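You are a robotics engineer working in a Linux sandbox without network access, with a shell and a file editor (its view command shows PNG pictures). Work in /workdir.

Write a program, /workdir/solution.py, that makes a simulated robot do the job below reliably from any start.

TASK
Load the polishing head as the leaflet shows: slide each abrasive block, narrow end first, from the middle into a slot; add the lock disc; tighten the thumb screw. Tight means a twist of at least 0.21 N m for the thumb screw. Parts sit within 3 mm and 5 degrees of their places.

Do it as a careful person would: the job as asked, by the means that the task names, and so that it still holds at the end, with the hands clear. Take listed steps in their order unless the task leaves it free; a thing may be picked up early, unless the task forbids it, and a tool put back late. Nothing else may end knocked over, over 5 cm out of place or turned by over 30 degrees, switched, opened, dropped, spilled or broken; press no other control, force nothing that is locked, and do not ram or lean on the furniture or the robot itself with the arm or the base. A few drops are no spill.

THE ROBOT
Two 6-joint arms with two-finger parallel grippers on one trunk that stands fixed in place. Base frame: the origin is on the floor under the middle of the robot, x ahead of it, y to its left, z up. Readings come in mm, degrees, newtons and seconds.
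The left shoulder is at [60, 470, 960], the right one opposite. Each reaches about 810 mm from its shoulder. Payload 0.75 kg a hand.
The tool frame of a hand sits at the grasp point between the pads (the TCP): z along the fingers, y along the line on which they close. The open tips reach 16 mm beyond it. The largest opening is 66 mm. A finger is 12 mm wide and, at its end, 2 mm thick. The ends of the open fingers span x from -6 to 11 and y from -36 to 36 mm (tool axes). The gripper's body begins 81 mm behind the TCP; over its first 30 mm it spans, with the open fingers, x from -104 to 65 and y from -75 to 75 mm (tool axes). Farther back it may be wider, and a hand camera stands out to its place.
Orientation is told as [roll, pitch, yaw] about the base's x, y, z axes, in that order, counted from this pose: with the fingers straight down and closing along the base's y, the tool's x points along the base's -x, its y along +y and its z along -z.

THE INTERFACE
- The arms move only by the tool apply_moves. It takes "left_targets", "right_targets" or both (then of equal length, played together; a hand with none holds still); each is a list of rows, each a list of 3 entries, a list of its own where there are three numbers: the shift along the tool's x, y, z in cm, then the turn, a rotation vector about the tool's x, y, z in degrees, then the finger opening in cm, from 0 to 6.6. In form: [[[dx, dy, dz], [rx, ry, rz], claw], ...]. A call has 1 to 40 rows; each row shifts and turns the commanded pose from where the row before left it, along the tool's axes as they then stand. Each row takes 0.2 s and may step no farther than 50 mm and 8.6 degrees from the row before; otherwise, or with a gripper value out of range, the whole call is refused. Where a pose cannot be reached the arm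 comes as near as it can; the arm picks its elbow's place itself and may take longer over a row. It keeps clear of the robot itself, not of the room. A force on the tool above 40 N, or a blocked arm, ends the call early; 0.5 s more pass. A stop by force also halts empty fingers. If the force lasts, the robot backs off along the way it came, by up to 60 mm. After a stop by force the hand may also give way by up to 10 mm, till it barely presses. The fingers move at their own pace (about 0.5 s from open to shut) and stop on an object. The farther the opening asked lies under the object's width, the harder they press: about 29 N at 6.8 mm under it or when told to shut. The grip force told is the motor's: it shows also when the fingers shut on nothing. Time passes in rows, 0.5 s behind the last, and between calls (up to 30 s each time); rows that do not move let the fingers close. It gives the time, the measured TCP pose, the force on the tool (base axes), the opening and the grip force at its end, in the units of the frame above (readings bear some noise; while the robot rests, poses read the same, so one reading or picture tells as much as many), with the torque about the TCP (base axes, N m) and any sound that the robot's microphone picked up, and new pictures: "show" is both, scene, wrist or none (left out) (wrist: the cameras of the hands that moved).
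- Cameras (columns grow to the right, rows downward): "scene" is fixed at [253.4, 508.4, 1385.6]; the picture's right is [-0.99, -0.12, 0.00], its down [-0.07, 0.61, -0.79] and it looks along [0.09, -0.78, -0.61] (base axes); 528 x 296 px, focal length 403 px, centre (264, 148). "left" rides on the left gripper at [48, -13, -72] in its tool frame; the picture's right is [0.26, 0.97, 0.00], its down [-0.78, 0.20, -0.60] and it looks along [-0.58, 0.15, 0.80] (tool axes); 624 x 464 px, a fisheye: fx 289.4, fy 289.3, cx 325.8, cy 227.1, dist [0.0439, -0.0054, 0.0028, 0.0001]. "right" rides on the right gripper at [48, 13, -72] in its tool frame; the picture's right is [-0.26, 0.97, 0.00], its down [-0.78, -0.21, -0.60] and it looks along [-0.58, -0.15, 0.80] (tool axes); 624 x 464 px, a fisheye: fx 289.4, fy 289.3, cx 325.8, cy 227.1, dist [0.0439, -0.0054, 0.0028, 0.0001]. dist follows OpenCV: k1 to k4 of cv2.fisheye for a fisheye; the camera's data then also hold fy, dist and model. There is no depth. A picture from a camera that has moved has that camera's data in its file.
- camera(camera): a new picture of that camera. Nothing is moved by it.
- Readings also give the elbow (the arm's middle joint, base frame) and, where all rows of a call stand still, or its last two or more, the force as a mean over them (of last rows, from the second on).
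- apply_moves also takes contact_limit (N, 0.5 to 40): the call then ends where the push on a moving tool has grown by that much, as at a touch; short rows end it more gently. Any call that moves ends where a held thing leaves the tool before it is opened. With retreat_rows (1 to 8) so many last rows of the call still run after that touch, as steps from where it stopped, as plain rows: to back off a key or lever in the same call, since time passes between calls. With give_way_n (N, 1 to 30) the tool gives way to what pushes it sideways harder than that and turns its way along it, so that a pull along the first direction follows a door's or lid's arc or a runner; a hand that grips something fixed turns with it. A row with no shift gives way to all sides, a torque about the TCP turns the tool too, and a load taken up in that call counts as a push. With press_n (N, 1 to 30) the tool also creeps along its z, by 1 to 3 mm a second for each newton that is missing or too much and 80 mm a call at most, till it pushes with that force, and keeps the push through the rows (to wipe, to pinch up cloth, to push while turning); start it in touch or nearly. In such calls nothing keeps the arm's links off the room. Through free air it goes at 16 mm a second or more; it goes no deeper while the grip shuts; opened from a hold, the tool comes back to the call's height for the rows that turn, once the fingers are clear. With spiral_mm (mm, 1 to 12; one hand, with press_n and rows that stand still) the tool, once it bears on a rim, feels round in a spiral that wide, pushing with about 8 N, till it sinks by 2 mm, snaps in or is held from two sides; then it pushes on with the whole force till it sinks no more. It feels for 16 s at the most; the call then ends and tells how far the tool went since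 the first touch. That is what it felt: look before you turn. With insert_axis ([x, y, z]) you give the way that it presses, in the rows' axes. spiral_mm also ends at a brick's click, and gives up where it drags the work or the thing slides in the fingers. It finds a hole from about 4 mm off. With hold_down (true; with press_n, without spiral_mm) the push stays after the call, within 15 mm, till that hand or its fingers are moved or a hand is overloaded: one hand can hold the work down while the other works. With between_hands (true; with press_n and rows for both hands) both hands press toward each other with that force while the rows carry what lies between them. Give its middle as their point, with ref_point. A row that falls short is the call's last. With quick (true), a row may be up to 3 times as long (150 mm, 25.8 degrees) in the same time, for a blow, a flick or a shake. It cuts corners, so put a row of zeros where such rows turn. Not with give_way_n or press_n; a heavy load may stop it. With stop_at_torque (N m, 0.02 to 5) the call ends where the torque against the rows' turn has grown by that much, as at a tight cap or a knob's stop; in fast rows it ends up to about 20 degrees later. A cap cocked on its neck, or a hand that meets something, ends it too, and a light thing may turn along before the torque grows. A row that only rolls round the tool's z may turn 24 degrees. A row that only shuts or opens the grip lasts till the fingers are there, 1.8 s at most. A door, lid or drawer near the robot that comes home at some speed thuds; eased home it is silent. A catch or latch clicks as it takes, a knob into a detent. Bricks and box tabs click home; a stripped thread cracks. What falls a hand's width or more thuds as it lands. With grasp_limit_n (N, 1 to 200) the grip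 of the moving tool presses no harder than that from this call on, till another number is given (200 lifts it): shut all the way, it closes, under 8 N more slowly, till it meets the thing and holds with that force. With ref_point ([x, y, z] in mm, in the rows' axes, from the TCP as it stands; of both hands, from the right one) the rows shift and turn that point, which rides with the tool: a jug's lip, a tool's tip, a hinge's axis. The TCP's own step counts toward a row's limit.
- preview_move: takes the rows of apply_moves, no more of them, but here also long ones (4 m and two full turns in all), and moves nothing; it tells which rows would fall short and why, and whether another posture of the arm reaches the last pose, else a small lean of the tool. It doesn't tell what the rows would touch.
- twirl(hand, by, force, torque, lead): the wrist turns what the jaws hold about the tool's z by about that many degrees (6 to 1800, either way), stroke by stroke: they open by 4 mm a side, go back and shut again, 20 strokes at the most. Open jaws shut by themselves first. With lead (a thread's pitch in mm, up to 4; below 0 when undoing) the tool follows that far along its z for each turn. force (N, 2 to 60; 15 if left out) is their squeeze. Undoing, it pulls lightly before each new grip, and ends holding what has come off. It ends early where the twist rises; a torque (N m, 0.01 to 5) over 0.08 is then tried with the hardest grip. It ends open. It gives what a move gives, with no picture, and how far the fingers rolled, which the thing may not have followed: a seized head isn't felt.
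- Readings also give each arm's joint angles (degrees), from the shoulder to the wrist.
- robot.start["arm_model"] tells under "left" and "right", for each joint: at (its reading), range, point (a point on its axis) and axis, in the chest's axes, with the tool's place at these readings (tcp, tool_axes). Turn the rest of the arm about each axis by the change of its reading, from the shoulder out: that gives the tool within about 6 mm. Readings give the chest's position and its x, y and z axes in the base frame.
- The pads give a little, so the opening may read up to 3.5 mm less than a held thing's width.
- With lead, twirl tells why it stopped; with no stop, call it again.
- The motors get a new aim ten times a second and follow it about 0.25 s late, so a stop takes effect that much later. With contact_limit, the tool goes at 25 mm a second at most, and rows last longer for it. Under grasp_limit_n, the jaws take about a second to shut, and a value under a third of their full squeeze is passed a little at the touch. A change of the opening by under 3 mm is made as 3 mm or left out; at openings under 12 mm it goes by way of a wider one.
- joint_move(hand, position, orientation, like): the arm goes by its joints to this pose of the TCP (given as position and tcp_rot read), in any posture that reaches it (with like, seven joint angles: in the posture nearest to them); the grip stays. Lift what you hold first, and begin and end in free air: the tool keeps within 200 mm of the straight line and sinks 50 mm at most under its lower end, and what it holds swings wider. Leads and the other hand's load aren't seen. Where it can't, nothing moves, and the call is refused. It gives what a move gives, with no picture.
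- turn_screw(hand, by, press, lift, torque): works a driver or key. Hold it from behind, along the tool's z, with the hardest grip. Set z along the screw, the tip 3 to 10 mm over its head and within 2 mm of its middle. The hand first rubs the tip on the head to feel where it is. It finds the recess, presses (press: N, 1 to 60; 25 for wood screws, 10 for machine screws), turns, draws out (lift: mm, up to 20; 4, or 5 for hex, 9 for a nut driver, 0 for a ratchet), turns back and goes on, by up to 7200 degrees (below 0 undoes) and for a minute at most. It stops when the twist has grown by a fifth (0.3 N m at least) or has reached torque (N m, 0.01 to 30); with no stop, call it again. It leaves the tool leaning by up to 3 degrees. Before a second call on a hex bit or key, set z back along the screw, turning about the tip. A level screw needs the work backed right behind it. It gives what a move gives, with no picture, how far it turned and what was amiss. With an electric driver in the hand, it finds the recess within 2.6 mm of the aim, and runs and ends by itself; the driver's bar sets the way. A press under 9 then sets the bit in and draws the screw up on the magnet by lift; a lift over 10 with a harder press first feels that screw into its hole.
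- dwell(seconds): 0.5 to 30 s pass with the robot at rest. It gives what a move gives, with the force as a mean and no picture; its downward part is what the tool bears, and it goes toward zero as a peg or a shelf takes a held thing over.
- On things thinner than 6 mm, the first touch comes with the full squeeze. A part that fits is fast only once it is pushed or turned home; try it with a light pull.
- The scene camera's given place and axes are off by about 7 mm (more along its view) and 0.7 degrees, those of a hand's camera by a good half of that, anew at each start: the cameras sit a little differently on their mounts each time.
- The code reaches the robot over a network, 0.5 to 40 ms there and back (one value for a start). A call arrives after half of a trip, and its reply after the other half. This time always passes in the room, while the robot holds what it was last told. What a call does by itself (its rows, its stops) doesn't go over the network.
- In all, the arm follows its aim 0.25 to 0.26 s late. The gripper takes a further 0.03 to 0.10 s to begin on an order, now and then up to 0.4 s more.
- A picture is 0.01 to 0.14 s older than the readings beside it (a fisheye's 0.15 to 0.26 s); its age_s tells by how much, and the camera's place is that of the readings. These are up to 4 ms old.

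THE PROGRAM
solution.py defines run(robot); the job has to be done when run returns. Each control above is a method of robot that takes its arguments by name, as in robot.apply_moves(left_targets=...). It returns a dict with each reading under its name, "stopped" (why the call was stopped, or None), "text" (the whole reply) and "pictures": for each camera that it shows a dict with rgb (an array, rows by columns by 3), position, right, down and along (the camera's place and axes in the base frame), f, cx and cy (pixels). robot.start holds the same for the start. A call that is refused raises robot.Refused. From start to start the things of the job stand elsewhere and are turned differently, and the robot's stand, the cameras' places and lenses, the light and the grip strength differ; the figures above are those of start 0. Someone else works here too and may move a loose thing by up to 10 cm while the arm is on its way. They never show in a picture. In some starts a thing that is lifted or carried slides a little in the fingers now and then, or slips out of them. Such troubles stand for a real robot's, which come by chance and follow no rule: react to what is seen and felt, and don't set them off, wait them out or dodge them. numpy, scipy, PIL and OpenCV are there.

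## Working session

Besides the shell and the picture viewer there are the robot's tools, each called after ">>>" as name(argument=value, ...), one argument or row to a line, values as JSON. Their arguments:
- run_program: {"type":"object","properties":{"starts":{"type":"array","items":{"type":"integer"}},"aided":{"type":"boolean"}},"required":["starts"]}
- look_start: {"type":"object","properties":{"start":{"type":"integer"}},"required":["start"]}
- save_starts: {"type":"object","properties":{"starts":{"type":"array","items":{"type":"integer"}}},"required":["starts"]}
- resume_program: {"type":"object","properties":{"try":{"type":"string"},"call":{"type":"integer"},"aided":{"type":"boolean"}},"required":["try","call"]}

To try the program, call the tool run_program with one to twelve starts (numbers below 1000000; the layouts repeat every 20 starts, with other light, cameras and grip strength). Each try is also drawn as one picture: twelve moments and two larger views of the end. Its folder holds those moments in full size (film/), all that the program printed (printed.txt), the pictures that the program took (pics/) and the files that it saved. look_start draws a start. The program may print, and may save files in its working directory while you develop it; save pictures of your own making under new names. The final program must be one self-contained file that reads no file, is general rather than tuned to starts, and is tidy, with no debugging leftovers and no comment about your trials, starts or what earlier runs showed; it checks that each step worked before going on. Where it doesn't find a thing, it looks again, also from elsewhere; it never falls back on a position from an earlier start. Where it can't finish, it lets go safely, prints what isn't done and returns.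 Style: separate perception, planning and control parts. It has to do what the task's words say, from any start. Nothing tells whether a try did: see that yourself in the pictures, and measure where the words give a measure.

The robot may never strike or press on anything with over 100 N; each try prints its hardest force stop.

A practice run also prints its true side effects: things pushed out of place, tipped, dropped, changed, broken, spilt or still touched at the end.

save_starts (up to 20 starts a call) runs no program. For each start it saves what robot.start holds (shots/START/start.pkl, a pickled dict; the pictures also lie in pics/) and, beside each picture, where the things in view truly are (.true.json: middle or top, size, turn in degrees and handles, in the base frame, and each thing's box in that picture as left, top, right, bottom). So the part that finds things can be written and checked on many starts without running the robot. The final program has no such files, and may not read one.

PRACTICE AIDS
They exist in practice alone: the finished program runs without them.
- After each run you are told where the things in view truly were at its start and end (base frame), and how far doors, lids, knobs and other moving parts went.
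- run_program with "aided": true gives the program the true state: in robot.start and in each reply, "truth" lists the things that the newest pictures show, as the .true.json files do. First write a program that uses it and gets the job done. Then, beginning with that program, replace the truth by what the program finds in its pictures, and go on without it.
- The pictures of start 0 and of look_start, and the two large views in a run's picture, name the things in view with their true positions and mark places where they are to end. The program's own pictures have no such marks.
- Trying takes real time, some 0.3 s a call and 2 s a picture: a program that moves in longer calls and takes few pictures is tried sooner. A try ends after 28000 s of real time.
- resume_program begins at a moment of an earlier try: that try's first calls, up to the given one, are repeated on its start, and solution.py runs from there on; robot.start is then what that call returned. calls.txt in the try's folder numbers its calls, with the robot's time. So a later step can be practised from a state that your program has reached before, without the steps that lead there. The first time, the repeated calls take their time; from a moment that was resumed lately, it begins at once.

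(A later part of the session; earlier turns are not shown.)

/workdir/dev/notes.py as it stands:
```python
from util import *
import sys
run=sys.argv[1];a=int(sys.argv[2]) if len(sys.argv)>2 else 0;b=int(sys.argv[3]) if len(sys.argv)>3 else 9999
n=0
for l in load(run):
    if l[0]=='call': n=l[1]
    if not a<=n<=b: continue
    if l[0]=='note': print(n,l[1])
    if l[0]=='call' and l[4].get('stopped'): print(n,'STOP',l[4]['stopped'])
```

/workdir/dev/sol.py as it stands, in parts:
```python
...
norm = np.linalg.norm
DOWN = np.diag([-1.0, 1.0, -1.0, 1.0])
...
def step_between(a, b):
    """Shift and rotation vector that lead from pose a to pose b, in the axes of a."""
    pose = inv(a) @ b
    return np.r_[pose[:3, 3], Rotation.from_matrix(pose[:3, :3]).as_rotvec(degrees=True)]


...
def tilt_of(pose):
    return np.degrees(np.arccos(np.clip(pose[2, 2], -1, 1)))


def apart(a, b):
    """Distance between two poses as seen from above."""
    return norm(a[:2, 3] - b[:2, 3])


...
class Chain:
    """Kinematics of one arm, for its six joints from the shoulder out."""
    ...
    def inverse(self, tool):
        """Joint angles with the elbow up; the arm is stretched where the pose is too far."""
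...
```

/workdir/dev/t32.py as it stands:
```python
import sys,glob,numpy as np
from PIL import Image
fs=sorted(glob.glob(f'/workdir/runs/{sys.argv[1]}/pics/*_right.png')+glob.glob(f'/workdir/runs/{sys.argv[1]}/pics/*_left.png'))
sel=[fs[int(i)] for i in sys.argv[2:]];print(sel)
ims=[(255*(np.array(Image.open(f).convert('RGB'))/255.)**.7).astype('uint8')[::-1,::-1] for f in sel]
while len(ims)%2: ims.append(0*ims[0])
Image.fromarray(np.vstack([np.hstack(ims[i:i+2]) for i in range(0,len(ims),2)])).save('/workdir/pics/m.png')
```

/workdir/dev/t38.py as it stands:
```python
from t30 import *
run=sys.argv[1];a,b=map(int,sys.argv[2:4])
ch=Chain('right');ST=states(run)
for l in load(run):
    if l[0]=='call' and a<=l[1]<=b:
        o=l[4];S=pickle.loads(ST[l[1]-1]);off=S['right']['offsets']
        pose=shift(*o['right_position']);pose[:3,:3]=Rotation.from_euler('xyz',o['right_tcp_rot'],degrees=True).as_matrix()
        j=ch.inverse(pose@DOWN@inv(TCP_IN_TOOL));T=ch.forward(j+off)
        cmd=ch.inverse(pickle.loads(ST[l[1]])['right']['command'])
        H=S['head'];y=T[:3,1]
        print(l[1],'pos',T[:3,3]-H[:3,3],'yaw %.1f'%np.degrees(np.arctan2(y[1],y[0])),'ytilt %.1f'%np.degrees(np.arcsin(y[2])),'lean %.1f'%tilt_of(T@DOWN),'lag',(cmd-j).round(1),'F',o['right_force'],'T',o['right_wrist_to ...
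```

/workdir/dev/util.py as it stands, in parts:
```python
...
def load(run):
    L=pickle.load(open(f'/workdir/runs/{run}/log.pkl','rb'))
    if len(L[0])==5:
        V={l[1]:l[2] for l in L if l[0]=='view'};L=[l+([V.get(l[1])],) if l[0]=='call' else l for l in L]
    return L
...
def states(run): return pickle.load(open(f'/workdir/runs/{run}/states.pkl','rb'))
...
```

View /workdir/runs/042_start19/film.png

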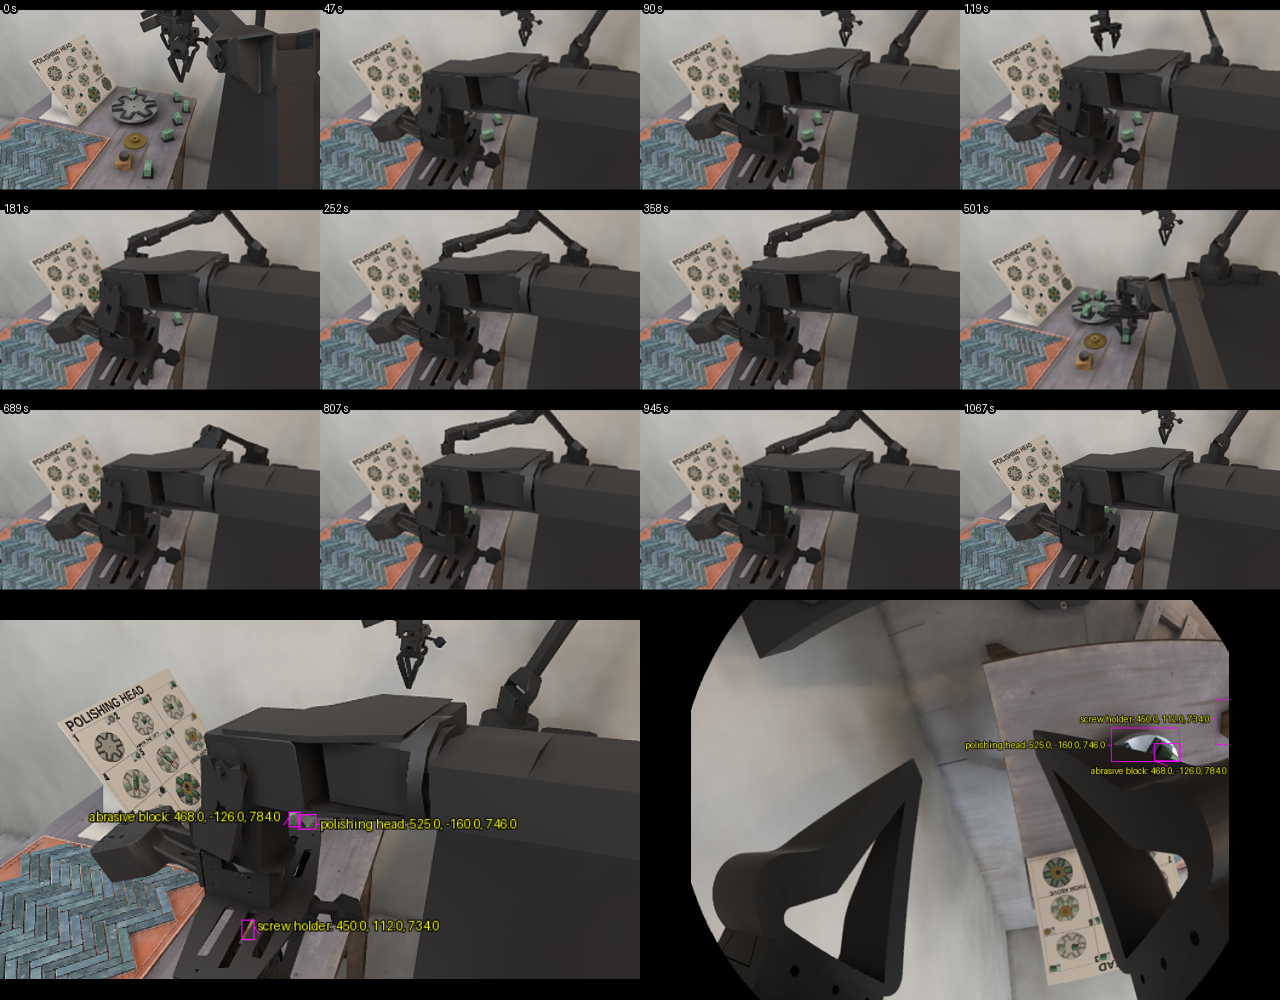

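```bash
cd /workdir/dev; python notes.py 042_start30 340 600 | cut -c1-170; for r in ../runs/042*; do echo $r $(python notes.py $(basename $r) | grep stroke | tail -1); done
```

```text
341   push 24.040730383343224 [11.92  0.   10.7   3.14  3.14 89.96]
345   block [-47.41   1.     0.02   0.1   -0.24   0.13]
348   block [-47.44   1.31  -0.57   0.5    0.     0.04]
350   pushed [-0.4  -0.21  0.6  -0.24  0.56 -0.31] [14.9, 10.3, -5.1]
353   block [ 0.04  0.43 -0.37 -0.36  0.08 -0.2 ]
353 take left lock disc [514.62  47.69 716.37] 0 lead 0.0 spin 150 lean 8 [407.95   0.06]
360   seen True [-0.99  0.56  0.38  0.28 -0.11 -0.  ] 0.0
368   seen True [ 0.09  0.21 -0.26 -0.2   0.09 -0.  ] 0.0
374   shut 30.8 [-0.2   0.29 -0.43  0.43  0.12 -0.02]
378   held [ 0.06  0.09  0.06 -0.44 -0.57  0.09] 0.73 288 30.8
379   down [ 1.7  -0.28 -3.86 -0.13  0.57  0.01]
383 take right lock disc [409.32  -0.67 716.89] 0 lead 0.0 spin -150 lean 8 False
390   seen True [ 0.91 -0.06 -0.1  -0.04 -0.21  0.  ] 0.0
393   seen True [-0.23 -0.12  0.18 -0.19  0.04 -0.  ] 0.0
396   shut 30.8 [-0.67 -0.06 -0.27 -0.12  0.43  0.17]
401   held [ 0.44  0.33  0.12  0.3  -0.66 -0.04] 0.76 282 30.8
401   above [-4.75  0.42 43.36  0.34 -0.55 -0.27]
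408 STOP stopped in row 4 (right hand): the force on the tool passed its limit at 40 N (the readings are from after the stop); the commanded pose is now the measured one
408 !! the right arm was stopped: stopped in row 4 (right hand): the force on the tool passed its limit at 40 N (the readings are from after the stop); the commanded pose
410 STOP stopped in row 7 (right hand): the force on the tool passed its limit at 40 N (the readings are from after the stop); the commanded pose is now the measured one
410 !! the right arm was stopped: stopped in row 7 (right hand): the force on the tool passed its limit at 40 N (the readings are from after the stop); the commanded pose
417   held [-0.05 -0.03 -0.08 -0.08  0.18 -0.05] 0.83 292 30.8
418   down [-0.01  0.89 -4.26  0.18  0.14  0.11]
422 take right lock disc [395.53 -48.51 717.29] -30 lead 0.0 spin 90 lean 16 False
425   seen True [ 0.52  0.01  0.21 -0.16 -0.07  0.  ] 0.0
432   seen True [-0.15 -0.06 -0.17 -0.06  0.07 -0.  ] 0.0
436   shut 30.8 [-0.14 -0.57 -0.66 -0.48  0.18  0.16]
440   held [ 0.03 -0.28 -5.34 -0.08  0.06 -0.11] 0.8 349 30.8
440   above [ 0.66  1.09 51.41 -1.42  0.11 -0.57]
446   held [-0.   -0.04  0.05 -0.04 -0.   -0.16] 0.78 344 30.8
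446   aligned [-0.23  1.46  1.25 -0.26  0.15 -0.11]
455   held [-0.01 -0.02  0.03 -0.02  0.01 -0.16] 0.79 346 30.8
455   aligned [ 0.53  0.03  0.78 -0.39 -0.29 -0.21]
465   held [ 0.69  8.47  3.15 32.45 -1.44 -0.11] 0.65 213 30.8
465   aligned [ 3.49 11.57 13.82 33.23 -1.46 -0.3 ]
465 !! the part lies in the fingers so that its place is out of reach
470 STOP stopped in row 22 (right hand): the held thing left the tool; the commanded pose is now the measured one
470 !! the right arm was stopped: stopped in row 22 (right hand): the held thing left the tool; the commanded pose is now the measured one
474 take right lock disc [ 570.79 -118.59  761.32] 0 lead 0.0 spin 0 lean 16 False
478   seen True [-0.3  -0.8  -0.28 -0.11  0.19 -0.  ] 0.0
481   seen True [-0.21 -0.05  0.26 -0.04  0.06 -0.  ] 0.0
485   shut 31.6 [ 0.61  0.28  0.64 -0.3  -0.08  0.4 ]
489   held [  2.12   0.    -0.2    0.45 -10.2    0.05] 0.67 285 31.6
489   above [  1.89  -0.33  57.88   0.44 -10.01   0.19]
489 !! the part lies in the fingers so that its place is out of reach
494 STOP stopped in row 7 (right hand): the held thing left the tool; the commanded pose is now the measured one
494 !! the right arm was stopped: stopped in row 7 (right hand): the held thing left the tool; the commanded pose is now the measured one
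498 take right lock disc [ 544.31 -102.9   801.85] 175 lead 0.0 spin -150 lean 16 False
501   seen True [-1.14  1.03 -0.73 -0.15  0.34 -0.  ] 0.0
504   seen True [ 0.1   0.14  0.37  0.18 -0.04 -0.  ] 0.0
507   shut 31.3 [-0.44  0.44  0.62  0.21 -0.05 -0.04]
511   held [ 0.37  0.2  -0.13 -0.5   0.19 -0.19] 0.71 344 31.3
511   above [-0.37  1.86 62.11 -0.47  0.5  -0.34]
521   held [ 0.06 -0.01  0.09 -0.07 -0.05 -0.23] 0.71 340 31.3
521   aligned [ 0.17 -0.18  0.33  0.48 -0.06 -0.38]
526   held [-0.08  0.02 -0.03  0.05  0.1  -0.15] 0.63 307 31.3
526   aligned [ 0.09 -0.27 -0.48 -0.02 -0.3  -0.13]
535   held [ 0.09  0.08  0.01  0.36 -0.4  -0.04] 0.69 302 31.3
535   aligned [-0.35 -0.16 -0.15 -0.06 -0.09 -0.05]
539   disc [-0.53 -0.05  0.13 -0.13  0.25  0.07]
539 take left screw holder [549.61 188.4  716.31] 74 lead 0.0 spin 0 lean 0 [395.95  12.06]
545   seen True [-1.4   1.66 -0.07  0.29  0.27  0.18] 0.0
548   seen True [-0.04  0.08  0.13  0.12  0.04 -0.03] 0.0
553   shut 48.9 [ 0.17  1.46 -1.07  0.31  0.19 -0.04]
557   held [ 0.06 -0.24  0.13 -0.04 -0.47  0.24] 0.42 244 49.1
558   down [-0.17 -1.03 -0.84  0.13 -0.08 -0.18]
562 take right thumb screw [403.78   9.53 745.36] 74 lead 0.0 spin 0 lean 20 False
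568   seen True [  4.15  -0.89   7.32   4.88 -47.04  -4.24] 0.0
568 take right thumb screw [405.8   13.27 752.67] 66 lead 0.0 spin 180 lean 20 False
573   seen False [ 0.  0. -0. -0.  0.  0.] 0.0
573 take left thumb screw [547.66 186.98 745.36] 74 lead 0.0 spin 180 lean 32 [389.26 -89.44]
578   seen False [ 0. -0.  0. -0.  0. -0.] 0.0
580 take right thumb screw [404.86   9.45 744.94] 74 lead 0.0 spin 0 lean 20 False
585   seen True [-0.04 -0.28  0.96 -0.18  0.   -0.  ] 0.0
589   seen True [-0.5   0.07 -0.27 -0.02  0.18 -0.  ] 0.0
593   shut 30.5 [-1.1  -0.36  0.17  0.06  0.6  -0.01]
597   held [ 2.13 -0.01  0.34  0.2  -1.56 -0.04] 0.7 176 30.5
597   above [ 2.04 -1.25 49.81  0.37 -1.56 -0.4 ]
../runs/042_start18 514 stroke [0. 0.04 0.05 0.02 0.05 0.03 0.06 0.09 0.04 0.04 0.09 0.29 0.22 0.24 0.26 0.3 0.37] 29.1
../runs/042_start19 487 stroke [0. 0.03 0.01 0.01 0.08 0.05 0.04 0.01 0.09 0.01 0.23 0.37] 30.2
../runs/042_start20 443 stroke [0. 0.22 0.36] 30.5
../runs/042_start21 476 stroke [0. 0.08 0.09 0.03 0.07 0.02 0.07 0.1 0.07 0.07 0.06 0.14 0.37] 29.9
../runs/042_start28 435 stroke [ 0. 0.02 0.03 0.02 -0.01 -0.02 -0.07 0.01 0.03 0.04 0.12 0.16 0.24 0.37] 30.3
../runs/042_start29 454 stroke [ 0. -0. -0.01 -0.03 -0.01 -0.02 -0.01 -0.02 -0.03 -0.01 -0. 0.43] 30.0
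../runs/042_start30 858 stroke [ 0. -0.04 0.07 0.24 0.32 0.47] 30.0
../runs/042_start31 513 stroke [ 0. 0.02 -0.02 0.07 0.08 -0.01 -0.03 0.04 0.02 0.08 0.03 0.23 0.37] 30.2
../runs/042_start32 511 stroke [ 0. 0.01 0.05 0.07 0.05 0.04 0.02 0.05 0.02 -0. 0.12 0.22 0.32 0.44] 29.9
../runs/042_start33 599 stroke [0. 0.04 0.01 0.07 0.02 0.03 0.06 0.08 0.03 0.04 0.08 0.31 0.43] 29.9
../runs/042_start34 560 stroke [0. 0.06 0.06 0.1 0.08 0.05 0.07 0.05 0.04 0.07 0.05 0.28 0.36] 30.2
../runs/042_start37 430 stroke [0. 0.07 0.06 0.05 0.02 0.08 0.06 0.09 0.07 0.07 0.12 0.23 0.3 0.47] 30.0
```

```bash
cd /workdir/dev; python t32.py 042_start19 -1 -8; python t38.py 042_start30 396 412 | cut -c1-190;  python t38.py 042_start30 436 471 | cut -c1-190; python t38.py 042_start30 484 495 | cut -c1-190
```

```text
['/workdir/runs/042_start19/pics/544_right.png', '/workdir/runs/042_start19/pics/416_right.png']
396 pos [-160.86  119.07  -34.48] yaw -60.2 ytilt 0.3 lean 8.4 lag [ 0.1 -0.8 -0.3 -0.2 -0.2  0.3] F [1.7, 3.5, 0.9] T [-0.1, 0.28, 0.05] tw 0.04 30.8 33.1
397 pos [-164.23  114.11   72.39] yaw -60.0 ytilt 1.2 lean 6.6 lag [ 0.1 -2.8 -1.1 -0.2 -0.2  0.1] F [0.2, 0.6, -10.8] T [0.1, -0.11, -0.09] tw -0.10 30.8 32.7
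398 pos [-57.34  51.54  93.19] yaw 89.7 ytilt 5.8 lean 8.0 lag [  13.8   -9.2   15.2   -4.9   -7.5 -195.6] F [-11.4, -11.1, -4.2] T [-0.11, -0.05, 0.11] tw 0.12 30.8 32.9
399 pos [ 0.79  1.67 93.15] yaw -30.6 ytilt 0.3 lean 8.4 lag [-0.1 -1.7  0.5 -0.4 -1.2  0.5] F [-8.7, -6.5, -3.0] T [-0.15, 0.04, 0.13] tw 0.14 30.8 33.2
400 pos [-2.44 -0.72 53.14] yaw -31.1 ytilt 0.1 lean 7.0 lag [ 0.3 -3.  -0.1 -0.1 -0.3 -0.5] F [25.1, 17.1, -7.2] T [-0.03, 0.14, -0.1] tw -0.11 30.8 33.4
401 pos [-2.55 -0.61 53.44] yaw -31.0 ytilt 0.1 lean 7.0 lag [ 0.3 -2.9 -0.  -0.1 -0.4 -0.4] F [25.1, 17.6, -7.7] T [-0.03, 0.12, -0.07] tw -0.08 30.8 32.8
402 pos [ 2.21  3.21 65.78] yaw -30.7 ytilt 0.6 lean 7.2 lag [ 0.3 -1.1 -0.4 -0.2 -0.6 -0.1] F [-18.2, -13.3, -4.0] T [0.08, -0.06, -0.07] tw -0.07 30.8 32.5
403 pos [ 4.39  4.78 75.17] yaw -30.7 ytilt 1.0 lean 8.0 lag [-0.  -0.6  1.6 -0.4 -1.7  0. ] F [-32.5, -23.3, 0.7] T [0.07, -0.04, 0.01] tw 0.01 30.8 33.4
404 pos [-1.18  1.14 62.25] yaw -30.7 ytilt 0.0 lean 6.2 lag [ 0.   0.1 -0.8 -0.6 -0.9  0.4] F [-16.5, -11.4, -3.9] T [0.03, -0.1, -0.08] tw -0.07 30.8 33.0
405 pos [ 3.73  4.36 70.14] yaw -30.7 ytilt 0.7 lean 7.6 lag [-0.  -0.3  2.  -0.6 -2.1  0. ] F [-0.9, 0.0, 0.4] T [-0.06, 0.09, 0.0] tw -0.01 30.8 32.9
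406 pos [-0.32  1.91 59.72] yaw -30.7 ytilt 0.1 lean 6.3 lag [-0.   0.3 -0.3 -0.6 -1.   0. ] F [-19.0, -12.8, -3.2] T [0.05, -0.12, -0.07] tw -0.06 30.8 33.1
407 pos [ 1.7   3.16 62.53] yaw -30.8 ytilt 0.4 lean 6.9 lag [-0.   0.1  0.9 -0.7 -1.6 -0. ] F [-2.9, -1.6, 0.5] T [-0.09, 0.09, -0.04] tw -0.04 30.8 33.3
408 pos [ 1.15  2.59 56.59] yaw -30.7 ytilt 0.2 lean 6.5 lag [-0.  -1.   0.7 -0.5 -1.3  0. ] F [21.1, 15.0, -7.6] T [-0.07, 0.06, -0.02] tw -0.02 30.8 33.1
409 pos [-0.82  1.05 54.55] yaw -30.8 ytilt 0.0 lean 6.0 lag [-0.  -0.6 -0.5 -0.5 -1.1 -0. ] F [0.4, 0.1, -8.4] T [0.06, -0.09, -0.03] tw -0.03 30.8 33.3
410 pos [  2.28   3.44 104.64] yaw -30.9 ytilt 1.1 lean 8.3 lag [-0.  -1.   0.7 -0.5 -1.3  0. ] F [4.1, 2.4, -1.2] T [-0.01, 0.0, -0.06] tw -0.06 30.8 33.7
411 pos [ 1.53  2.86 94.64] yaw -30.8 ytilt 0.7 lean 7.6 lag [ 0.  -1.7  0.3 -0.6 -0.9  0.2] F [11.8, 7.9, -2.7] T [-0.09, 0.09, -0.07] tw -0.07 30.8 32.8
412 pos [ 1.43  2.86 94.54] yaw -30.8 ytilt 0.7 lean 7.6 lag [ 0.  -1.6  0.5 -0.6 -1.2  0.2] F [11.4, 7.4, -3.9] T [-0.12, 0.08, -0.03] tw -0.03 30.8 33.3
436 pos [-176.05   72.42  -33.43] yaw 150.0 ytilt -0.3 lean 16.3 lag [-0.2 -0.1 -0.1 -0.5 -0.4 -0.6] F [-0.6, 1.3, 0.6] T [0.24, -0.26, -0.04] tw -0.01 30.8 32.8
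437 pos [-180.22   66.95   61.14] yaw 150.3 ytilt -0.2 lean 14.4 lag [-0.2 -1.9 -0.7 -0.3 -0.8  0.2] F [-0.5, 0.1, -11.9] T [0.16, -0.11, 0.1] tw 0.10 30.8 32.8
438 pos [ 1.18 -0.66 73.03] yaw 148.8 ytilt -0.1 lean 15.0 lag [-0.2  0.1 -1.8 -0.2 -0.1 -0.3] F [-20.3, -12.4, -4.7] T [0.11, -0.18, -0.13] tw -0.10 30.8 33.1
439 pos [ 1.73  2.95 67.38] yaw 149.0 ytilt -0.2 lean 15.1 lag [ 0.3 -0.2 -1.4 -0.3  0.  -0.5] F [5.0, 2.8, -3.3] T [-0.04, 0.04, -0.07] tw -0.07 30.8 32.5
440 pos [ 1.63  2.96 67.28] yaw 149.1 ytilt -0.2 lean 15.1 lag [ 0.3 -0.2 -1.4 -0.3  0.1 -0.4] F [3.4, 2.1, -3.2] T [-0.04, -0.02, -0.09] tw -0.08 30.8 32.6
441 pos [ 1.23  3.08 57.06] yaw 149.8 ytilt -0.2 lean 16.5 lag [-0.3 -2.2 -0.5 -0.3 -0.4 -0.3] F [6.1, 5.1, -8.3] T [-0.03, -0.15, -0.07] tw -0.03 30.8 33.3
442 pos [-0.15  2.35 57.36] yaw 149.7 ytilt 0.1 lean 16.1 lag [ 0.  -2.2 -1.  -0.6 -0.3  0.2] F [4.2, 2.6, -9.2] T [0.11, -0.16, 0.07] tw 0.09 30.8 32.8
443 pos [-0.47  2.12 57.87] yaw 149.7 ytilt 0.1 lean 16.0 lag [-0.  -2.2 -1.  -0.7 -0.4  0.1] F [7.7, 5.3, -9.5] T [-0.03, 0.05, 0.04] tw 0.03 30.8 32.9
444 pos [ 0.2   2.36 60.83] yaw 149.7 ytilt 0.0 lean 16.2 lag [ 0.  -2.1 -0.9 -0.8 -0.6  0.1] F [-2.4, -1.8, -9.3] T [0.09, -0.13, 0.08] tw 0.10 30.8 33.5
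445 pos [ 0.62  2.13 61.01] yaw 149.8 ytilt -0.1 lean 16.2 lag [ 0.  -1.3 -0.7 -0.7 -0.7 -0.1] F [0.2, -0.2, -4.8] T [-0.05, 0.08, -0.03] tw -0.04 30.8 32.8
446 pos [ 1.86  3.04 61.54] yaw 149.7 ytilt -0.3 lean 16.5 lag [ 0.  -1.4 -0.5 -0.7 -0.4 -0.2] F [10.0, 7.1, -4.3] T [-0.06, 0.07, -0.07] tw -0.08 30.8 32.9
447 pos [ 1.62  2.67 59.9 ] yaw 149.8 ytilt -0.5 lean 16.8 lag [-0.3 -2.4 -0.3 -0.4 -0.6 -0.6] F [21.3, 14.6, -7.6] T [-0.17, 0.09, -0.05] tw -0.04 30.8 32.7
448 pos [ 0.34 -0.37 60.35] yaw 149.9 ytilt -0.7 lean 16.0 lag [-0.  -1.2 -1.  -0.1 -0.6 -0.2] F [-10.8, -7.4, -6.4] T [0.08, -0.14, 0.06] tw 0.08 30.8 32.9
449 pos [ 2.3   1.98 59.73] yaw 149.7 ytilt -0.8 lean 16.8 lag [-0.  -1.2 -0.6 -0.2 -0.1 -0.3] F [10.4, 8.1, -4.7] T [-0.18, 0.0, 0.12] tw 0.14 30.8 33.1
450 pos [ 1.16  1.17 59.01] yaw 149.7 ytilt -0.6 lean 16.5 lag [-0.  -1.3 -0.9 -0.2 -0.2 -0.5] F [2.1, 1.9, -6.5] T [0.07, -0.09, -0.02] tw -0.01 30.8 33.5
451 pos [ 0.18  0.85 59.15] yaw 149.8 ytilt -0.5 lean 16.3 lag [-0.1 -1.2 -1.3 -0.1 -0.2 -0.2] F [-5.2, -4.0, -5.9] T [0.07, -0.11, 0.02] tw 0.03 30.8 32.8
452 pos [ 0.94  1.36 63.52] yaw 149.9 ytilt -0.6 lean 16.4 lag [-0.  -1.2 -0.6 -0.1 -0.9 -0.2] F [-12.3, -7.7, -6.8] T [0.11, -0.13, 0.07] tw 0.08 30.8 33.4
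453 pos [ 0.45  2.52 60.64] yaw 149.7 ytilt -0.3 lean 16.7 lag [-0.  -1.2 -0.4 -0.5 -0.7 -0.1] F [0.1, 0.3, -6.2] T [0.05, -0.15, -0.04] tw -0.01 30.8 32.5
454 pos [ 0.64  1.15 60.72] yaw 149.7 ytilt -0.6 lean 16.4 lag [-0.  -1.2 -0.8 -0.3 -0.4 -0.3] F [-2.9, -1.6, -5.9] T [0.14, -0.11, 0.0] tw 0.01 30.8 32.6
455 pos [ 0.74  1.15 60.92] yaw 149.7 ytilt -0.6 lean 16.4 lag [-0.  -1.2 -0.8 -0.3 -0.5 -0.3] F [-3.4, -1.8, -7.1] T [0.14, -0.09, 0.01] tw 0.01 30.8 33.1
456 pos [ 5.07  2.58 42.41] yaw 149.9 ytilt -0.9 lean 17.8 lag [-0.1  0.6 -0.1 -0.4 -1.1 -0.5] F [-0.3, -1.3, 5.8] T [-0.27, 0.1, -0.1] tw -0.08 30.8 33.0
457 pos [ 4.58  2.35 36.73] yaw 150.2 ytilt -0.5 lean 17.6 lag [ 0.2  0.7 -0.4 -0.4 -0.4 -0.3] F [-10.3, -6.9, 5.2] T [-0.15, 0.01, -0.15] tw -0.12 30.8 33.6
458 pos [ 4.83  2.37 36.57] yaw 149.8 ytilt -0.7 lean 17.4 lag [ 0.7  0.9 -0.3 -0.5 -0.4 -0. ] F [-13.4, -11.5, 7.6] T [-0.18, 0.07, 0.06] tw 0.07 30.8 32.9
459 pos [ 4.94  2.44 36.49] yaw 150.1 ytilt -0.2 lean 17.4 lag [ 0.5  0.9  0.1 -0.6 -0.7 -0.3] F [-14.9, -11.8, 7.2] T [0.0, -0.13, -0.14] tw -0.10 30.8 32.4
460 pos [ 5.28  2.74 36.46] yaw 149.8 ytilt -0.6 lean 17.8 lag [ 1.   0.2  0.7 -0.9 -1.1  0.2] F [10.0, 3.4, 8.3] T [-0.27, 0.27, -0.06] tw -0.08 30.8 33.3
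461 pos [ 5.1   2.62 36.42] yaw 150.0 ytilt -0.4 lean 17.8 lag [ 0.7  1.5 -0.1 -0.5 -0.2 -0.5] F [-3.3, -3.6, 10.1] T [-0.21, -0.1, -0.21] tw -0.14 30.8 33.2
462 pos [ 5.11  2.75 36.24] yaw 149.7 ytilt -0.7 lean 17.7 lag [ 1.   1.8 -0.2 -0.9  0.1  0. ] F [-9.5, -9.5, 10.0] T [0.04, -0.17, -0.15] tw -0.11 30.8 32.3
463 pos [ 5.02  3.08 35.99] yaw 149.8 ytilt -0.5 lean 17.6 lag [ 0.7  1.7  0.2 -0.4 -0.2 -0.8] F [-13.3, -11.3, 14.1] T [-0.19, -0.14, -0.25] tw -0.17 30.8 33.5
464 pos [ 5.1   3.14 35.86] yaw 149.9 ytilt -0.2 lean 17.5 lag [ 0.7  1.6  1.  -0.5 -0.9 -0.8] F [-14.4, -11.4, 15.0] T [-0.14, -0.1, -0.22] tw -0.16 30.8 32.9
465 pos [ 5.1   3.14 35.86] yaw 149.9 ytilt -0.2 lean 17.5 lag [ 0.7  1.6  1.  -0.5 -0.9 -0.8] F [-15.4, -11.3, 14.5] T [-0.22, -0.1, -0.18] tw -0.11 30.8 33.3
466 pos [ 4.87  2.79 36.67] yaw 149.8 ytilt -0.2 lean 17.5 lag [ 0.7  1.5  1.  -0.4 -1.  -0.9] F [-13.8, -11.1, 15.1] T [-0.18, -0.1, -0.21] tw -0.15 30.8 32.5
467 pos [-5.15 -0.26 45.48] yaw 150.5 ytilt 0.9 lean 15.0 lag [ 0.3 -1.9 -2.  -0.7  0.4  0.5] F [5.7, 3.3, -10.1] T [0.04, -0.12, 0.1] tw 0.12 30.8 32.2
468 pos [-4.85 -0.16 46.19] yaw 150.6 ytilt 0.9 lean 15.0 lag [ 0.4 -1.9 -1.8 -0.7  0.2  0.6] F [6.5, 2.7, -10.2] T [-0.02, -0.1, 0.08] tw 0.10 30.8 33.4
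469 pos [-8.7  -2.9  86.15] yaw 150.6 ytilt 1.7 lean 13.5 lag [ 0.3 -2.1 -1.4 -0.7  0.1  0.2] F [-1.7, -2.5, -9.7] T [0.06, -0.15, 0.06] tw 0.09 30.8 33.0
470 pos [ -3.15   2.5  108.51] yaw 56.3 ytilt 16.3 lean 16.3 lag [ 0.3 -0.6 -0.6 -0.7 -0.3 -0.2] F [8.5, 5.6, 1.5] T [-0.12, 0.14, -0.01] tw -0.02 0.0 25.9
471 pos [ -3.15   2.5  108.41] yaw 56.3 ytilt 16.3 lean 16.3 lag [ 0.3 -0.6 -0.6 -0.7 -0.3 -0.2] F [7.0, 4.2, 1.2] T [-0.1, 0.09, -0.01] tw -0.02 0.0 25.8
484 pos [-1.31  0.16 10.14] yaw 89.9 ytilt 0.3 lean 15.9 lag [ 0.2 -0.6 -0.7 -0.6  0.2  0.2] F [-2.4, -1.9, -0.6] T [-0.02, -0.15, 0.11] tw 0.11 48.1 0.0
485 pos [-1.86 -0.38 10.07] yaw 89.6 ytilt 0.2 lean 15.8 lag [ 0.2 -0.6 -0.7 -0.5  0.  -0.2] F [-10.4, -9.2, 0.0] T [0.16, -0.19, 0.12] tw 0.07 31.6 32.9
486 pos [-6.78 -3.88 60.56] yaw 89.4 ytilt -0.7 lean 14.3 lag [ 0.2 -2.3 -1.4 -0.7  0.  -0.4] F [-0.5, 0.2, -10.3] T [0.03, -0.17, -0.06] tw -0.07 31.6 33.3
487 pos [ 1.41 -0.86 74.45] yaw 99.0 ytilt 0.5 lean 16.0 lag [ 0.  -2.4 -0.5 -0.6 -0.1 -0.6] F [17.7, 15.1, -6.8] T [-0.04, 0.01, -0.09] tw -0.08 31.6 33.0
488 pos [ 0.15 -1.52 68.3 ] yaw 99.2 ytilt 0.4 lean 15.8 lag [ 0.7 -0.6 -0.9 -0.8 -0.   0.1] F [-3.3, -3.5, -1.7] T [-0.12, 0.11, -0.08] tw -0.05 31.6 32.9
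489 pos [ 0.05 -1.52 68.2 ] yaw 99.2 ytilt 0.4 lean 15.8 lag [ 0.7 -0.6 -0.9 -0.8  0.   0.1] F [-3.1, -2.9, -1.8] T [-0.15, 0.07, -0.08] tw -0.04 31.6 33.1
490 pos [ 0.35 -0.29 67.39] yaw 99.2 ytilt 0.4 lean 15.8 lag [ 0.7 -0.6 -0.9 -0.8  0.   0.1] F [-3.9, -2.4, -3.2] T [-0.12, 0.08, -0.04] tw -0.01 31.6 33.2
491 pos [-0.14 -0.03 71.73] yaw 99.5 ytilt 0.3 lean 15.5 lag [ 0.4 -2.6 -1.1 -0.7  0.2 -0.1] F [5.8, 4.4, -9.9] T [0.11, -0.09, 0.07] tw 0.04 31.6 33.0
492 pos [-0.14 -0.02 72.03] yaw 99.5 ytilt 0.3 lean 15.5 lag [ 0.4 -2.6 -1.1 -0.7  0.2 -0.1] F [5.4, 3.6, -8.8] T [0.15, -0.07, 0.07] tw 0.03 31.6 33.1
493 pos [ 0.81  0.36 77.34] yaw 99.5 ytilt 0.5 lean 15.9 lag [ 0.4 -2.1 -1.2 -0.7  0.4 -0.4] F [13.2, 10.2, -7.9] T [0.04, -0.04, 0.06] tw 0.05 31.6 32.5
494 pos [-96.27  55.72  86.52] yaw 94.7 ytilt 1.9 lean 10.8 lag [ 0.4 -1.5 -0.9 -0.7  0.1 -0.1] F [-8.5, -9.1, -1.8] T [0.06, -0.11, -0.03] tw -0.04 0.0 25.9
495 pos [-96.12  55.9   86.6 ] yaw 94.7 ytilt 1.9 lean 10.9 lag [ 0.3 -1.5 -0.9 -0.7  0.2 -0.2] F [-7.8, -8.5, -1.2] T [0.03, -0.08, -0.06] tw -0.06 0.0 26.1
```

View /workdir/pics/m.png

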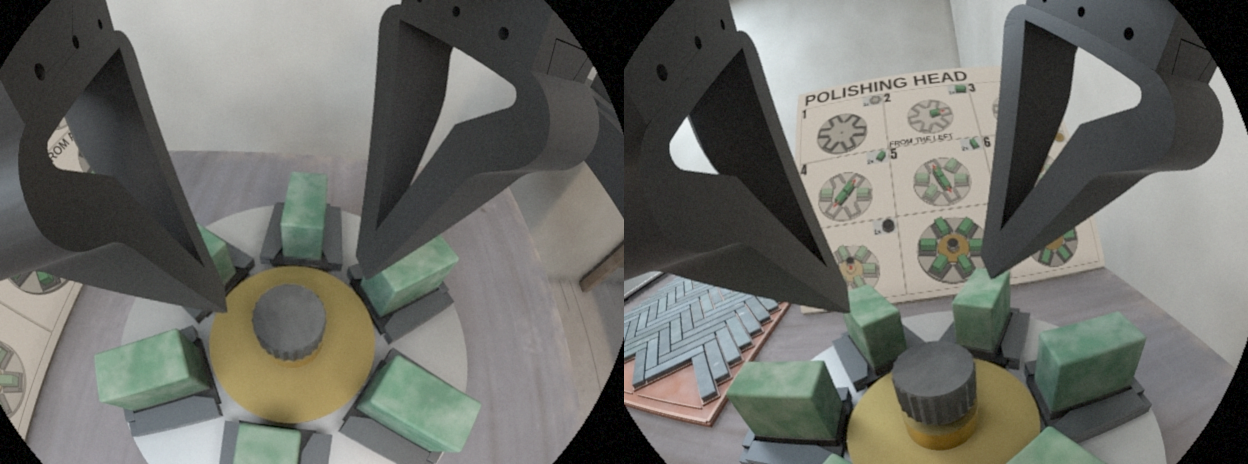

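```bash
cd /workdir/dev; cat > t41.py <<'E'
from t30 import *
import os
ch=Chain('right')
for run in sorted(os.listdir('../runs')):
    if not run.startswith(tuple(sys.argv[1:])): continue
    L=load(run);ST=states(run)
    for l in L:
        if l[0]=='move' and l[2]=='right' and ST.get(l[1]):
            S=pickle.loads(ST[l[1]]);ld=S['right']['load']
            if ld and ld[0]=='lock disc' and apart(l[4],S['head'])<20:
                a,g,e=l[3:6];d=g[:3,3]-a[:3,3]
                if d[2]<-6 and norm(d[:2])<6:
                    print(run,l[1],'J3 %.0f lean %.0f'%(ch.inverse(g)[2],tilt_of(g@DOWN)),'from %.0f'%(a[2,3]-S['head'][2,3]),'d',d.round(1),'miss',(e[:3,3]-g[:3,3]).round(1),step_between(g,e)[3:].round(1))
E
python t41.py 042 028
```

```text
028_start12 302 J3 56 lean 0 from 78 d [ 0.3 -0.9 -8.6] miss [ 0.2 -0.6  0. ] [-0.2 -0.1  0.2]
028_start12 304 J3 57 lean 1 from 70 d [  0.5   0.8 -16.9] miss [ 1.  -0.1  0.8] [ 0.1 -0.1  0.2]
028_start12 312 J3 58 lean 1 from 52 d [  0.6   0.3 -32.7] miss [ 0.4 -0.1  1.6] [-0.  -0.1  0.1]
028_start12 319 J3 57 lean 1 from 20 d [ -0.4   0.2 -10.3] miss [-0.7 -0.5  0.7] [-0.1  0.1 -0.1]
028_start14 378 J3 43 lean 0 from 76 d [-2.   0.5 -7.8] miss [-0.6 -0.6 -0.6] [-0.  -0.1  0.1]
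028_start14 380 J3 38 lean 2 from 69 d [  2.1   1.7 -16. ] miss [-0.9 -0.1  1.5] [ 0.1 -0.   0.1]
028_start14 395 J3 40 lean 2 from 52 d [ -0.2  -1.  -33.6] miss [ 1.4 -0.7  1.1] [-0.1  0.4  0. ]
028_start14 413 J3 43 lean 1 from 19 d [ -0.4   0.1 -10.2] miss [1.  2.  3.4] [-0.   0.4  0. ]
028_start15 313 J3 55 lean 7 from 69 d [  0.2   0.9 -15.3] miss [2.1 2.4 7. ] [ 0.8 -0.1  0.1]
028_start15 314 J3 55 lean 8 from 60 d [-2.1 -2.3 -6.9] miss [-1.   0.   2.3] [-0.2 -0.1  0.1]
028_start15 322 J3 57 lean 7 from 54 d [  0.4   0.  -34.5] miss [0.8 2.6 3.5] [0.5 0.  0.1]
028_start15 337 J3 55 lean 7 from 19 d [ 0.4 -0.1 -9.3] miss [0.  0.2 1.8] [ 0.2 -0.1  0.1]
028_start16 330 J3 54 lean 0 from 75 d [-0.7  2.3 -6.4] miss [1.  2.4 2.4] [-0.2 -0.3 -0.2]
028_start16 332 J3 57 lean 1 from 72 d [ -1.4  -2.7 -19.2] miss [0.4 0.1 0.3] [ 0.1  0.2 -0.1]
028_start16 334 J3 58 lean 1 from 53 d [  0.1  -0.2 -33.9] miss [0.3 0.8 1.3] [-0.1  0.3  0.1]
028_start16 340 J3 55 lean 1 from 20 d [  0.2  -0.  -10.4] miss [-0.6  0.1  1.1] [ 0.1  0.  -0.2]
028_start2 311 J3 55 lean 8 from 76 d [-1.6 -1.1 -6.2] miss [2.4 1.3 0.6] [ 0.5 -0.2  0.3]
028_start2 313 J3 56 lean 8 from 71 d [ -2.1  -0.7 -17.1] miss [2.  1.5 5.2] [ 0.7 -0.   0.2]
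028_start2 322 J3 56 lean 8 from 54 d [  0.1   0.1 -34.2] miss [-0.8  0.8  0.5] [ 0.1 -0.2  0.4]
028_start2 328 J3 56 lean 8 from 19 d [ 0.2  0.6 -8.5] miss [ 0.2 -0.2  1.3] [-0.  -0.1 -0.2]
028_start3 249 J3 80 lean 0 from 76 d [ 0.1 -1.4 -6.1] miss [1.9 0.4 3.6] [ 0.5  0.1 -0.1]
028_start3 251 J3 80 lean 1 from 75 d [ -1.2  -0.  -20.6] miss [ 1.  -0.   2.7] [ 0.6  0.1 -0.1]
028_start3 254 J3 82 lean 1 from 54 d [ -0.5   0.2 -34.5] miss [ 0.2 -0.   0.3] [ 0.1  0.  -0.2]
028_start3 256 J3 82 lean 1 from 20 d [-0.5  0.  -9.5] miss [0.3 0.4 1.5] [ 0.2 -0.2  0. ]
028_start4 311 J3 65 lean 8 from 82 d [  0.7  -3.2 -12. ] miss [2.  0.3 6.5] [-0.7 -0.4 -0.1]
028_start4 313 J3 67 lean 7 from 77 d [ -3.2  -0.7 -20.7] miss [-0.3  0.   3. ] [-0.3 -0.2 -0.1]
028_start4 319 J3 69 lean 7 from 56 d [ -0.4   0.3 -33.9] miss [0.1 0.5 1.5] [-0.1 -0.  -0.1]
028_start4 322 J3 69 lean 8 from 23 d [ -0.2  -0.  -10.4] miss [-0.6  1.1  0.9] [-0.  -0.2  0. ]
028_start5 341 J3 30 lean 1 from 80 d [ -1.2  -1.5 -10.4] miss [-0.2  0.2  0.2] [0.2 0.1 0. ]
028_start5 343 J3 26 lean 1 from 70 d [  2.1  -0.  -16.9] miss [-1.1  0.4  3.4] [ 0.4  0.3 -0.3]
028_start5 346 J3 30 lean 1 from 54 d [  0.7   0.3 -34.3] miss [-1.9 -1.9 -2.2] [-0.3 -0.3 -0.2]
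028_start5 366 J3 26 lean 2 from 19 d [ 0.5  0.7 -9.2] miss [1.7 1.8 9.9] [0.3 0.9 0. ]
028_start5 367 J3 27 lean 2 from 20 d [-1.8 -1.7 -9.9] miss [3.  1.7 8.7] [ 0.6  1.  -0. ]
028_start5 368 J3 27 lean 2 from 19 d [-3.  -1.7 -8.6] miss [-0.5  0.3  2.7] [ 0.  -0.2  0.1]
028_start6 296 J3 86 lean 0 from 80 d [ 1.1 -2.7 -9.3] miss [-0.   0.4  2.2] [ 0.1 -0.2 -0. ]
028_start6 298 J3 86 lean 0 from 73 d [  0.9   0.2 -18.5] miss [-0.4  0.3  1.7] [ 0.  -0.   0.1]
028_start6 301 J3 87 lean 0 from 54 d [ -0.   -0.1 -34.2] miss [-1.5 -0.6  0.9] [ 0.  -0.  -0.2]
028_start6 304 J3 87 lean 1 from 21 d [  0.1   0.  -10.1] miss [ 0.5 -1.7  0.6] [-0.   0.   0.4]
028_start7 403 J3 54 lean 0 from 77 d [-0.8  1.8 -7.4] miss [-0.1  0.6  2. ] [ 0.3 -0.2  0. ]
028_start7 405 J3 55 lean 1 from 72 d [  0.4  -1.  -18.7] miss [-0.2  0.7 -0.1] [0.  0.3 0. ]
028_start7 407 J3 56 lean 1 from 53 d [  0.1  -0.5 -33.3] miss [1.  1.1 1.3] [ 0.5  0.  -0.1]
028_start7 417 J3 56 lean 1 from 20 d [  0.3   0.3 -10. ] miss [ 0.3 -0.7  0.7] [-0.1 -0.2  0.2]
042_start18 337 J3 53 lean 0 from 77 d [-1.1 -1.  -7.6] miss [0.3 0.3 1.4] [-0.2  0.3  0.1]
042_start18 339 J3 53 lean 1 from 71 d [ -1.2  -0.5 -17.8] miss [-2.3 -1.4 -1.5] [ 0.1 -0.5  0.1]
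042_start18 343 J3 55 lean 1 from 53 d [  0.3  -0.5 -33.6] miss [ 0.8 -0.6 -0.1] [-0.1  0.1  0.1]
042_start18 346 J3 56 lean 1 from 19 d [-0.3  0.2 -9.2] miss [-0.3  0.5  0.3] [-0.1  0.1 -0. ]
042_start19 312 J3 53 lean 8 from 76 d [-1.3 -0.1 -6. ] miss [0.8 1.  3.7] [ 0.4 -0.2  0.3]
042_start19 314 J3 54 lean 9 from 74 d [ -1.2   0.5 -20. ] miss [1.2 1.7 5.7] [0.8 0.  0.1]
042_start19 321 J3 55 lean 9 from 55 d [  0.5  -0.4 -35.1] miss [0.8 1.1 1.6] [ 0.4 -0.1 -0.1]
042_start19 324 J3 54 lean 9 from 20 d [  0.2  -0.5 -10.2] miss [-1.4 -0.3  1.3] [-0.1  0.1 -0.1]
042_start20 275 J3 82 lean 1 from 73 d [  0.1   0.7 -19.6] miss [-0.7 -0.2  0.2] [-0.1 -0.3 -0.3]
042_start20 277 J3 84 lean 1 from 53 d [  0.4  -0.3 -33.9] miss [1.1 1.1 2.5] [-0.   0.1  0. ]
042_start20 285 J3 84 lean 1 from 19 d [ 0.1 -0.4 -9.2] miss [0.8 1.2 2.1] [ 0.2  0.  -0.2]
042_start21 291 J3 77 lean 15 from 78 d [-1.5 -2.  -7.3] miss [0.2 0.1 1.7] [ 0.1 -0.2  0. ]
042_start21 293 J3 76 lean 14 from 72 d [ -0.1   0.5 -17.3] miss [ 0.5 -0.7  4.6] [-0.2 -0.3 -0.1]
042_start21 303 J3 78 lean 14 from 55 d [  0.9  -0.1 -34.6] miss [-0.4 -0.3  0.9] [-0.1 -0.   0.2]
042_start21 305 J3 78 lean 14 from 21 d [  0.    0.7 -10.2] miss [-0.4  0.4  0.5] [-0.3  0.2 -0.2]
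042_start28 266 J3 52 lean 15 from 75 d [ -0.7  -1.4 -20.4] miss [1.1 0.9 3.6] [-0.3  0.2  0.2]
042_start28 270 J3 54 lean 15 from 55 d [ -0.2  -0.  -34.3] miss [-0.6 -0.3  0. ] [ 0.   0.1 -0.2]
042_start28 277 J3 54 lean 15 from 21 d [-0.4 -0.1 -9.6] miss [0.5 0.6 1.1] [-0.2 -0.1 -0. ]
042_start29 282 J3 79 lean 8 from 91 d [ -1.2  -1.8 -21.1] miss [ 2.3 -0.1  6. ] [-0.3  0.5  0.1]
042_start29 284 J3 79 lean 7 from 76 d [ -2.4   0.3 -21.7] miss [0.2 0.7 1.6] [0.1 0.3 0. ]
042_start29 287 J3 80 lean 7 from 53 d [  0.1  -1.2 -33.4] miss [1.1 0.9 1.4] [ 0.1  0.2 -0.1]
042_start29 292 J3 81 lean 8 from 20 d [-0.2 -0.4 -9.5] miss [1.  0.5 1.3] [0.  0.1 0.2]
042_start30 400 J3 33 lean 8 from 93 d [ -0.5  -0.5 -22.8] miss [ -2.7  -1.9 -17.2] [ 0.2 -1.4  0.4]
042_start30 403 J3 25 lean 6 from 66 d [ -1.3  -1.5 -11.6] miss [ 3.5  3.1 21. ] [-0.6  1.6 -0.1]
042_start30 404 J3 23 lean 6 from 75 d [ -3.6  -3.2 -20.9] miss [-1.9 -0.5  8. ] [ 0.3  0.2 -0. ]
042_start30 405 J3 25 lean 6 from 62 d [ 2.1  0.5 -8.1] miss [ 2.8  2.7 16. ] [-0.4  1.2 -0.1]
042_start30 406 J3 23 lean 6 from 70 d [ -2.9  -2.7 -15.9] miss [-1.2  0.3  5.5] [0.1 0.2 0. ]
042_start30 408 J3 24 lean 6 from 63 d [-0.8 -1.4 -8.4] miss [0.2 0.9 2.4] [ 0.1  0.3 -0. ]
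042_start30 441 J3 49 lean 17 from 68 d [-1.4 -0.9 -7.4] miss [ 0.4  1.4 -3.1] [-0.2  0.  -0.1]
042_start30 456 J3 51 lean 17 from 61 d [ -0.4   0.2 -34.8] miss [ 4.2  1.  16.3] [ 0.5 -1.1 -0.1]
042_start30 457 J3 50 lean 17 from 42 d [ -4.3  -1.1 -16.2] miss [ 3.8  0.9 10.5] [ 0.5 -1.  -0.3]
042_start30 458 J3 50 lean 16 from 37 d [ -3.7  -0.7 -10.6] miss [ 4.   0.7 10.5] [ 0.5 -1.   0.1]
042_start30 459 J3 50 lean 17 from 37 d [ -3.9  -0.8 -10.4] miss [ 4.   0.9 10.4] [ 0.3 -0.9 -0.1]
042_start30 460 J3 51 lean 17 from 36 d [ -4.3  -0.9 -10.3] miss [ 4.6  1.2 10.3] [ 0.2 -1.   0.1]
042_start30 461 J3 50 lean 17 from 36 d [ -4.4  -1.2 -10.3] miss [ 4.2  1.1 10.3] [ 0.7 -1.1 -0.1]
042_start30 462 J3 50 lean 16 from 36 d [ -4.2  -1.  -10.3] miss [ 4.2  1.1 10.1] [ 0.6 -1.3  0.2]
042_start30 463 J3 50 lean 17 from 36 d [ -4.2  -1.2 -10.1] miss [4.1 1.5 9.8] [ 0.7 -0.9  0.1]
042_start30 464 J3 50 lean 17 from 36 d [-4.2 -1.6 -9.8] miss [4.2 1.6 9.7] [ 0.4 -0.8  0.1]
042_start30 512 J3 48 lean 16 from 72 d [ -1.2   1.5 -18.1] miss [0.3 0.1 1.3] [ 0.3 -0.2 -0.1]
042_start30 522 J3 49 lean 16 from 54 d [  0.2   0.  -34.3] miss [1.  1.2 1.3] [ 0.2 -0.1  0.3]
042_start30 527 J3 50 lean 16 from 19 d [ 0.2 -0.2 -9. ] miss [ 0.3  0.4 -0.8] [-0.2 -0.1  0. ]
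042_start31 334 J3 97 lean 1 from 74 d [ -2.   -1.3 -19.9] miss [ 0.4 -0.5  1.5] [-0.   0.1  0.1]
042_start31 338 J3 98 lean 1 from 54 d [  0.2  -0.5 -34. ] miss [1.3 0.6 2.3] [0.2 0.4 0.1]
042_start31 341 J3 99 lean 1 from 20 d [ 0.3  0.3 -9.8] miss [0.8 0.5 1.2] [ 0.2 -0.2  0.1]
042_start32 339 J3 54 lean 0 from 77 d [-0.9 -0.1 -7. ] miss [ 0.5 -0.1  1.5] [ 0.2 -0.2  0.2]
042_start32 341 J3 54 lean 0 from 72 d [  0.    0.3 -18. ] miss [-1.2 -1.2 -1.3] [-0.3  0.3 -0.1]
042_start32 344 J3 58 lean 0 from 54 d [ -0.1  -0.4 -34. ] miss [0.4 0.8 1.5] [ 0.1 -0.2 -0.3]
042_start32 347 J3 57 lean 0 from 20 d [ 0.1 -0.8 -9.8] miss [0.5 0.4 1.7] [ 0.1 -0.5 -0.2]
042_start33 355 J3 68 lean 8 from 90 d [ -0.2   1.  -20.2] miss [ 1.4 -0.1  2.6] [-0.4  0.2 -0.1]
042_start33 357 J3 66 lean 6 from 73 d [ -0.2  -1.  -19.1] miss [-0.8 -1.3  1.6] [0.2 0.3 0.2]
042_start33 361 J3 68 lean 6 from 54 d [ -0.5   0.4 -34.1] miss [-1.7 -1.2 -1.6] [ 0.1 -0.4  0. ]
042_start33 365 J3 69 lean 6 from 20 d [-0.1 -0.3 -9.7] miss [0.6 1.6 2.1] [-0.2  0.2 -0.3]
042_start34 337 J3 38 lean 2 from 62 d [ 4.5  2.2 -8.5] miss [0.9 1.5 6.8] [0.1 0.6 0.3]
042_start34 338 J3 37 lean 2 from 60 d [-0.9 -1.5 -6.8] miss [ 0.4 -0.5  2.7] [-0.2  0.  -0. ]
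042_start34 341 J3 41 lean 2 from 53 d [ -0.4  -0.2 -34. ] miss [2.2 2.3 7.3] [-0.3  0.8  0.2]
042_start34 342 J3 40 lean 2 from 27 d [-2.2 -2.3 -7.3] miss [ 0.  -0.5  1.8] [-0.1 -0.  -0. ]
042_start34 357 J3 45 lean 1 from 20 d [  0.2   0.  -10.6] miss [0.3 0.4 2. ] [ 0.2 -0.2  0. ]
042_start37 250 J3 80 lean 7 from 74 d [ -1.8  -1.1 -20.7] miss [0.6 0.7 3.9] [0.4 0.5 0.1]
042_start37 253 J3 81 lean 7 from 54 d [ -0.2  -0.8 -34.8] miss [0.3 0.6 1.3] [-0.1  0.  -0.1]
042_start37 263 J3 82 lean 8 from 20 d [ -0.7  -0.6 -10.1] miss [0.1 1.1 2. ] [ 0.2  0.4 -0.1]
```

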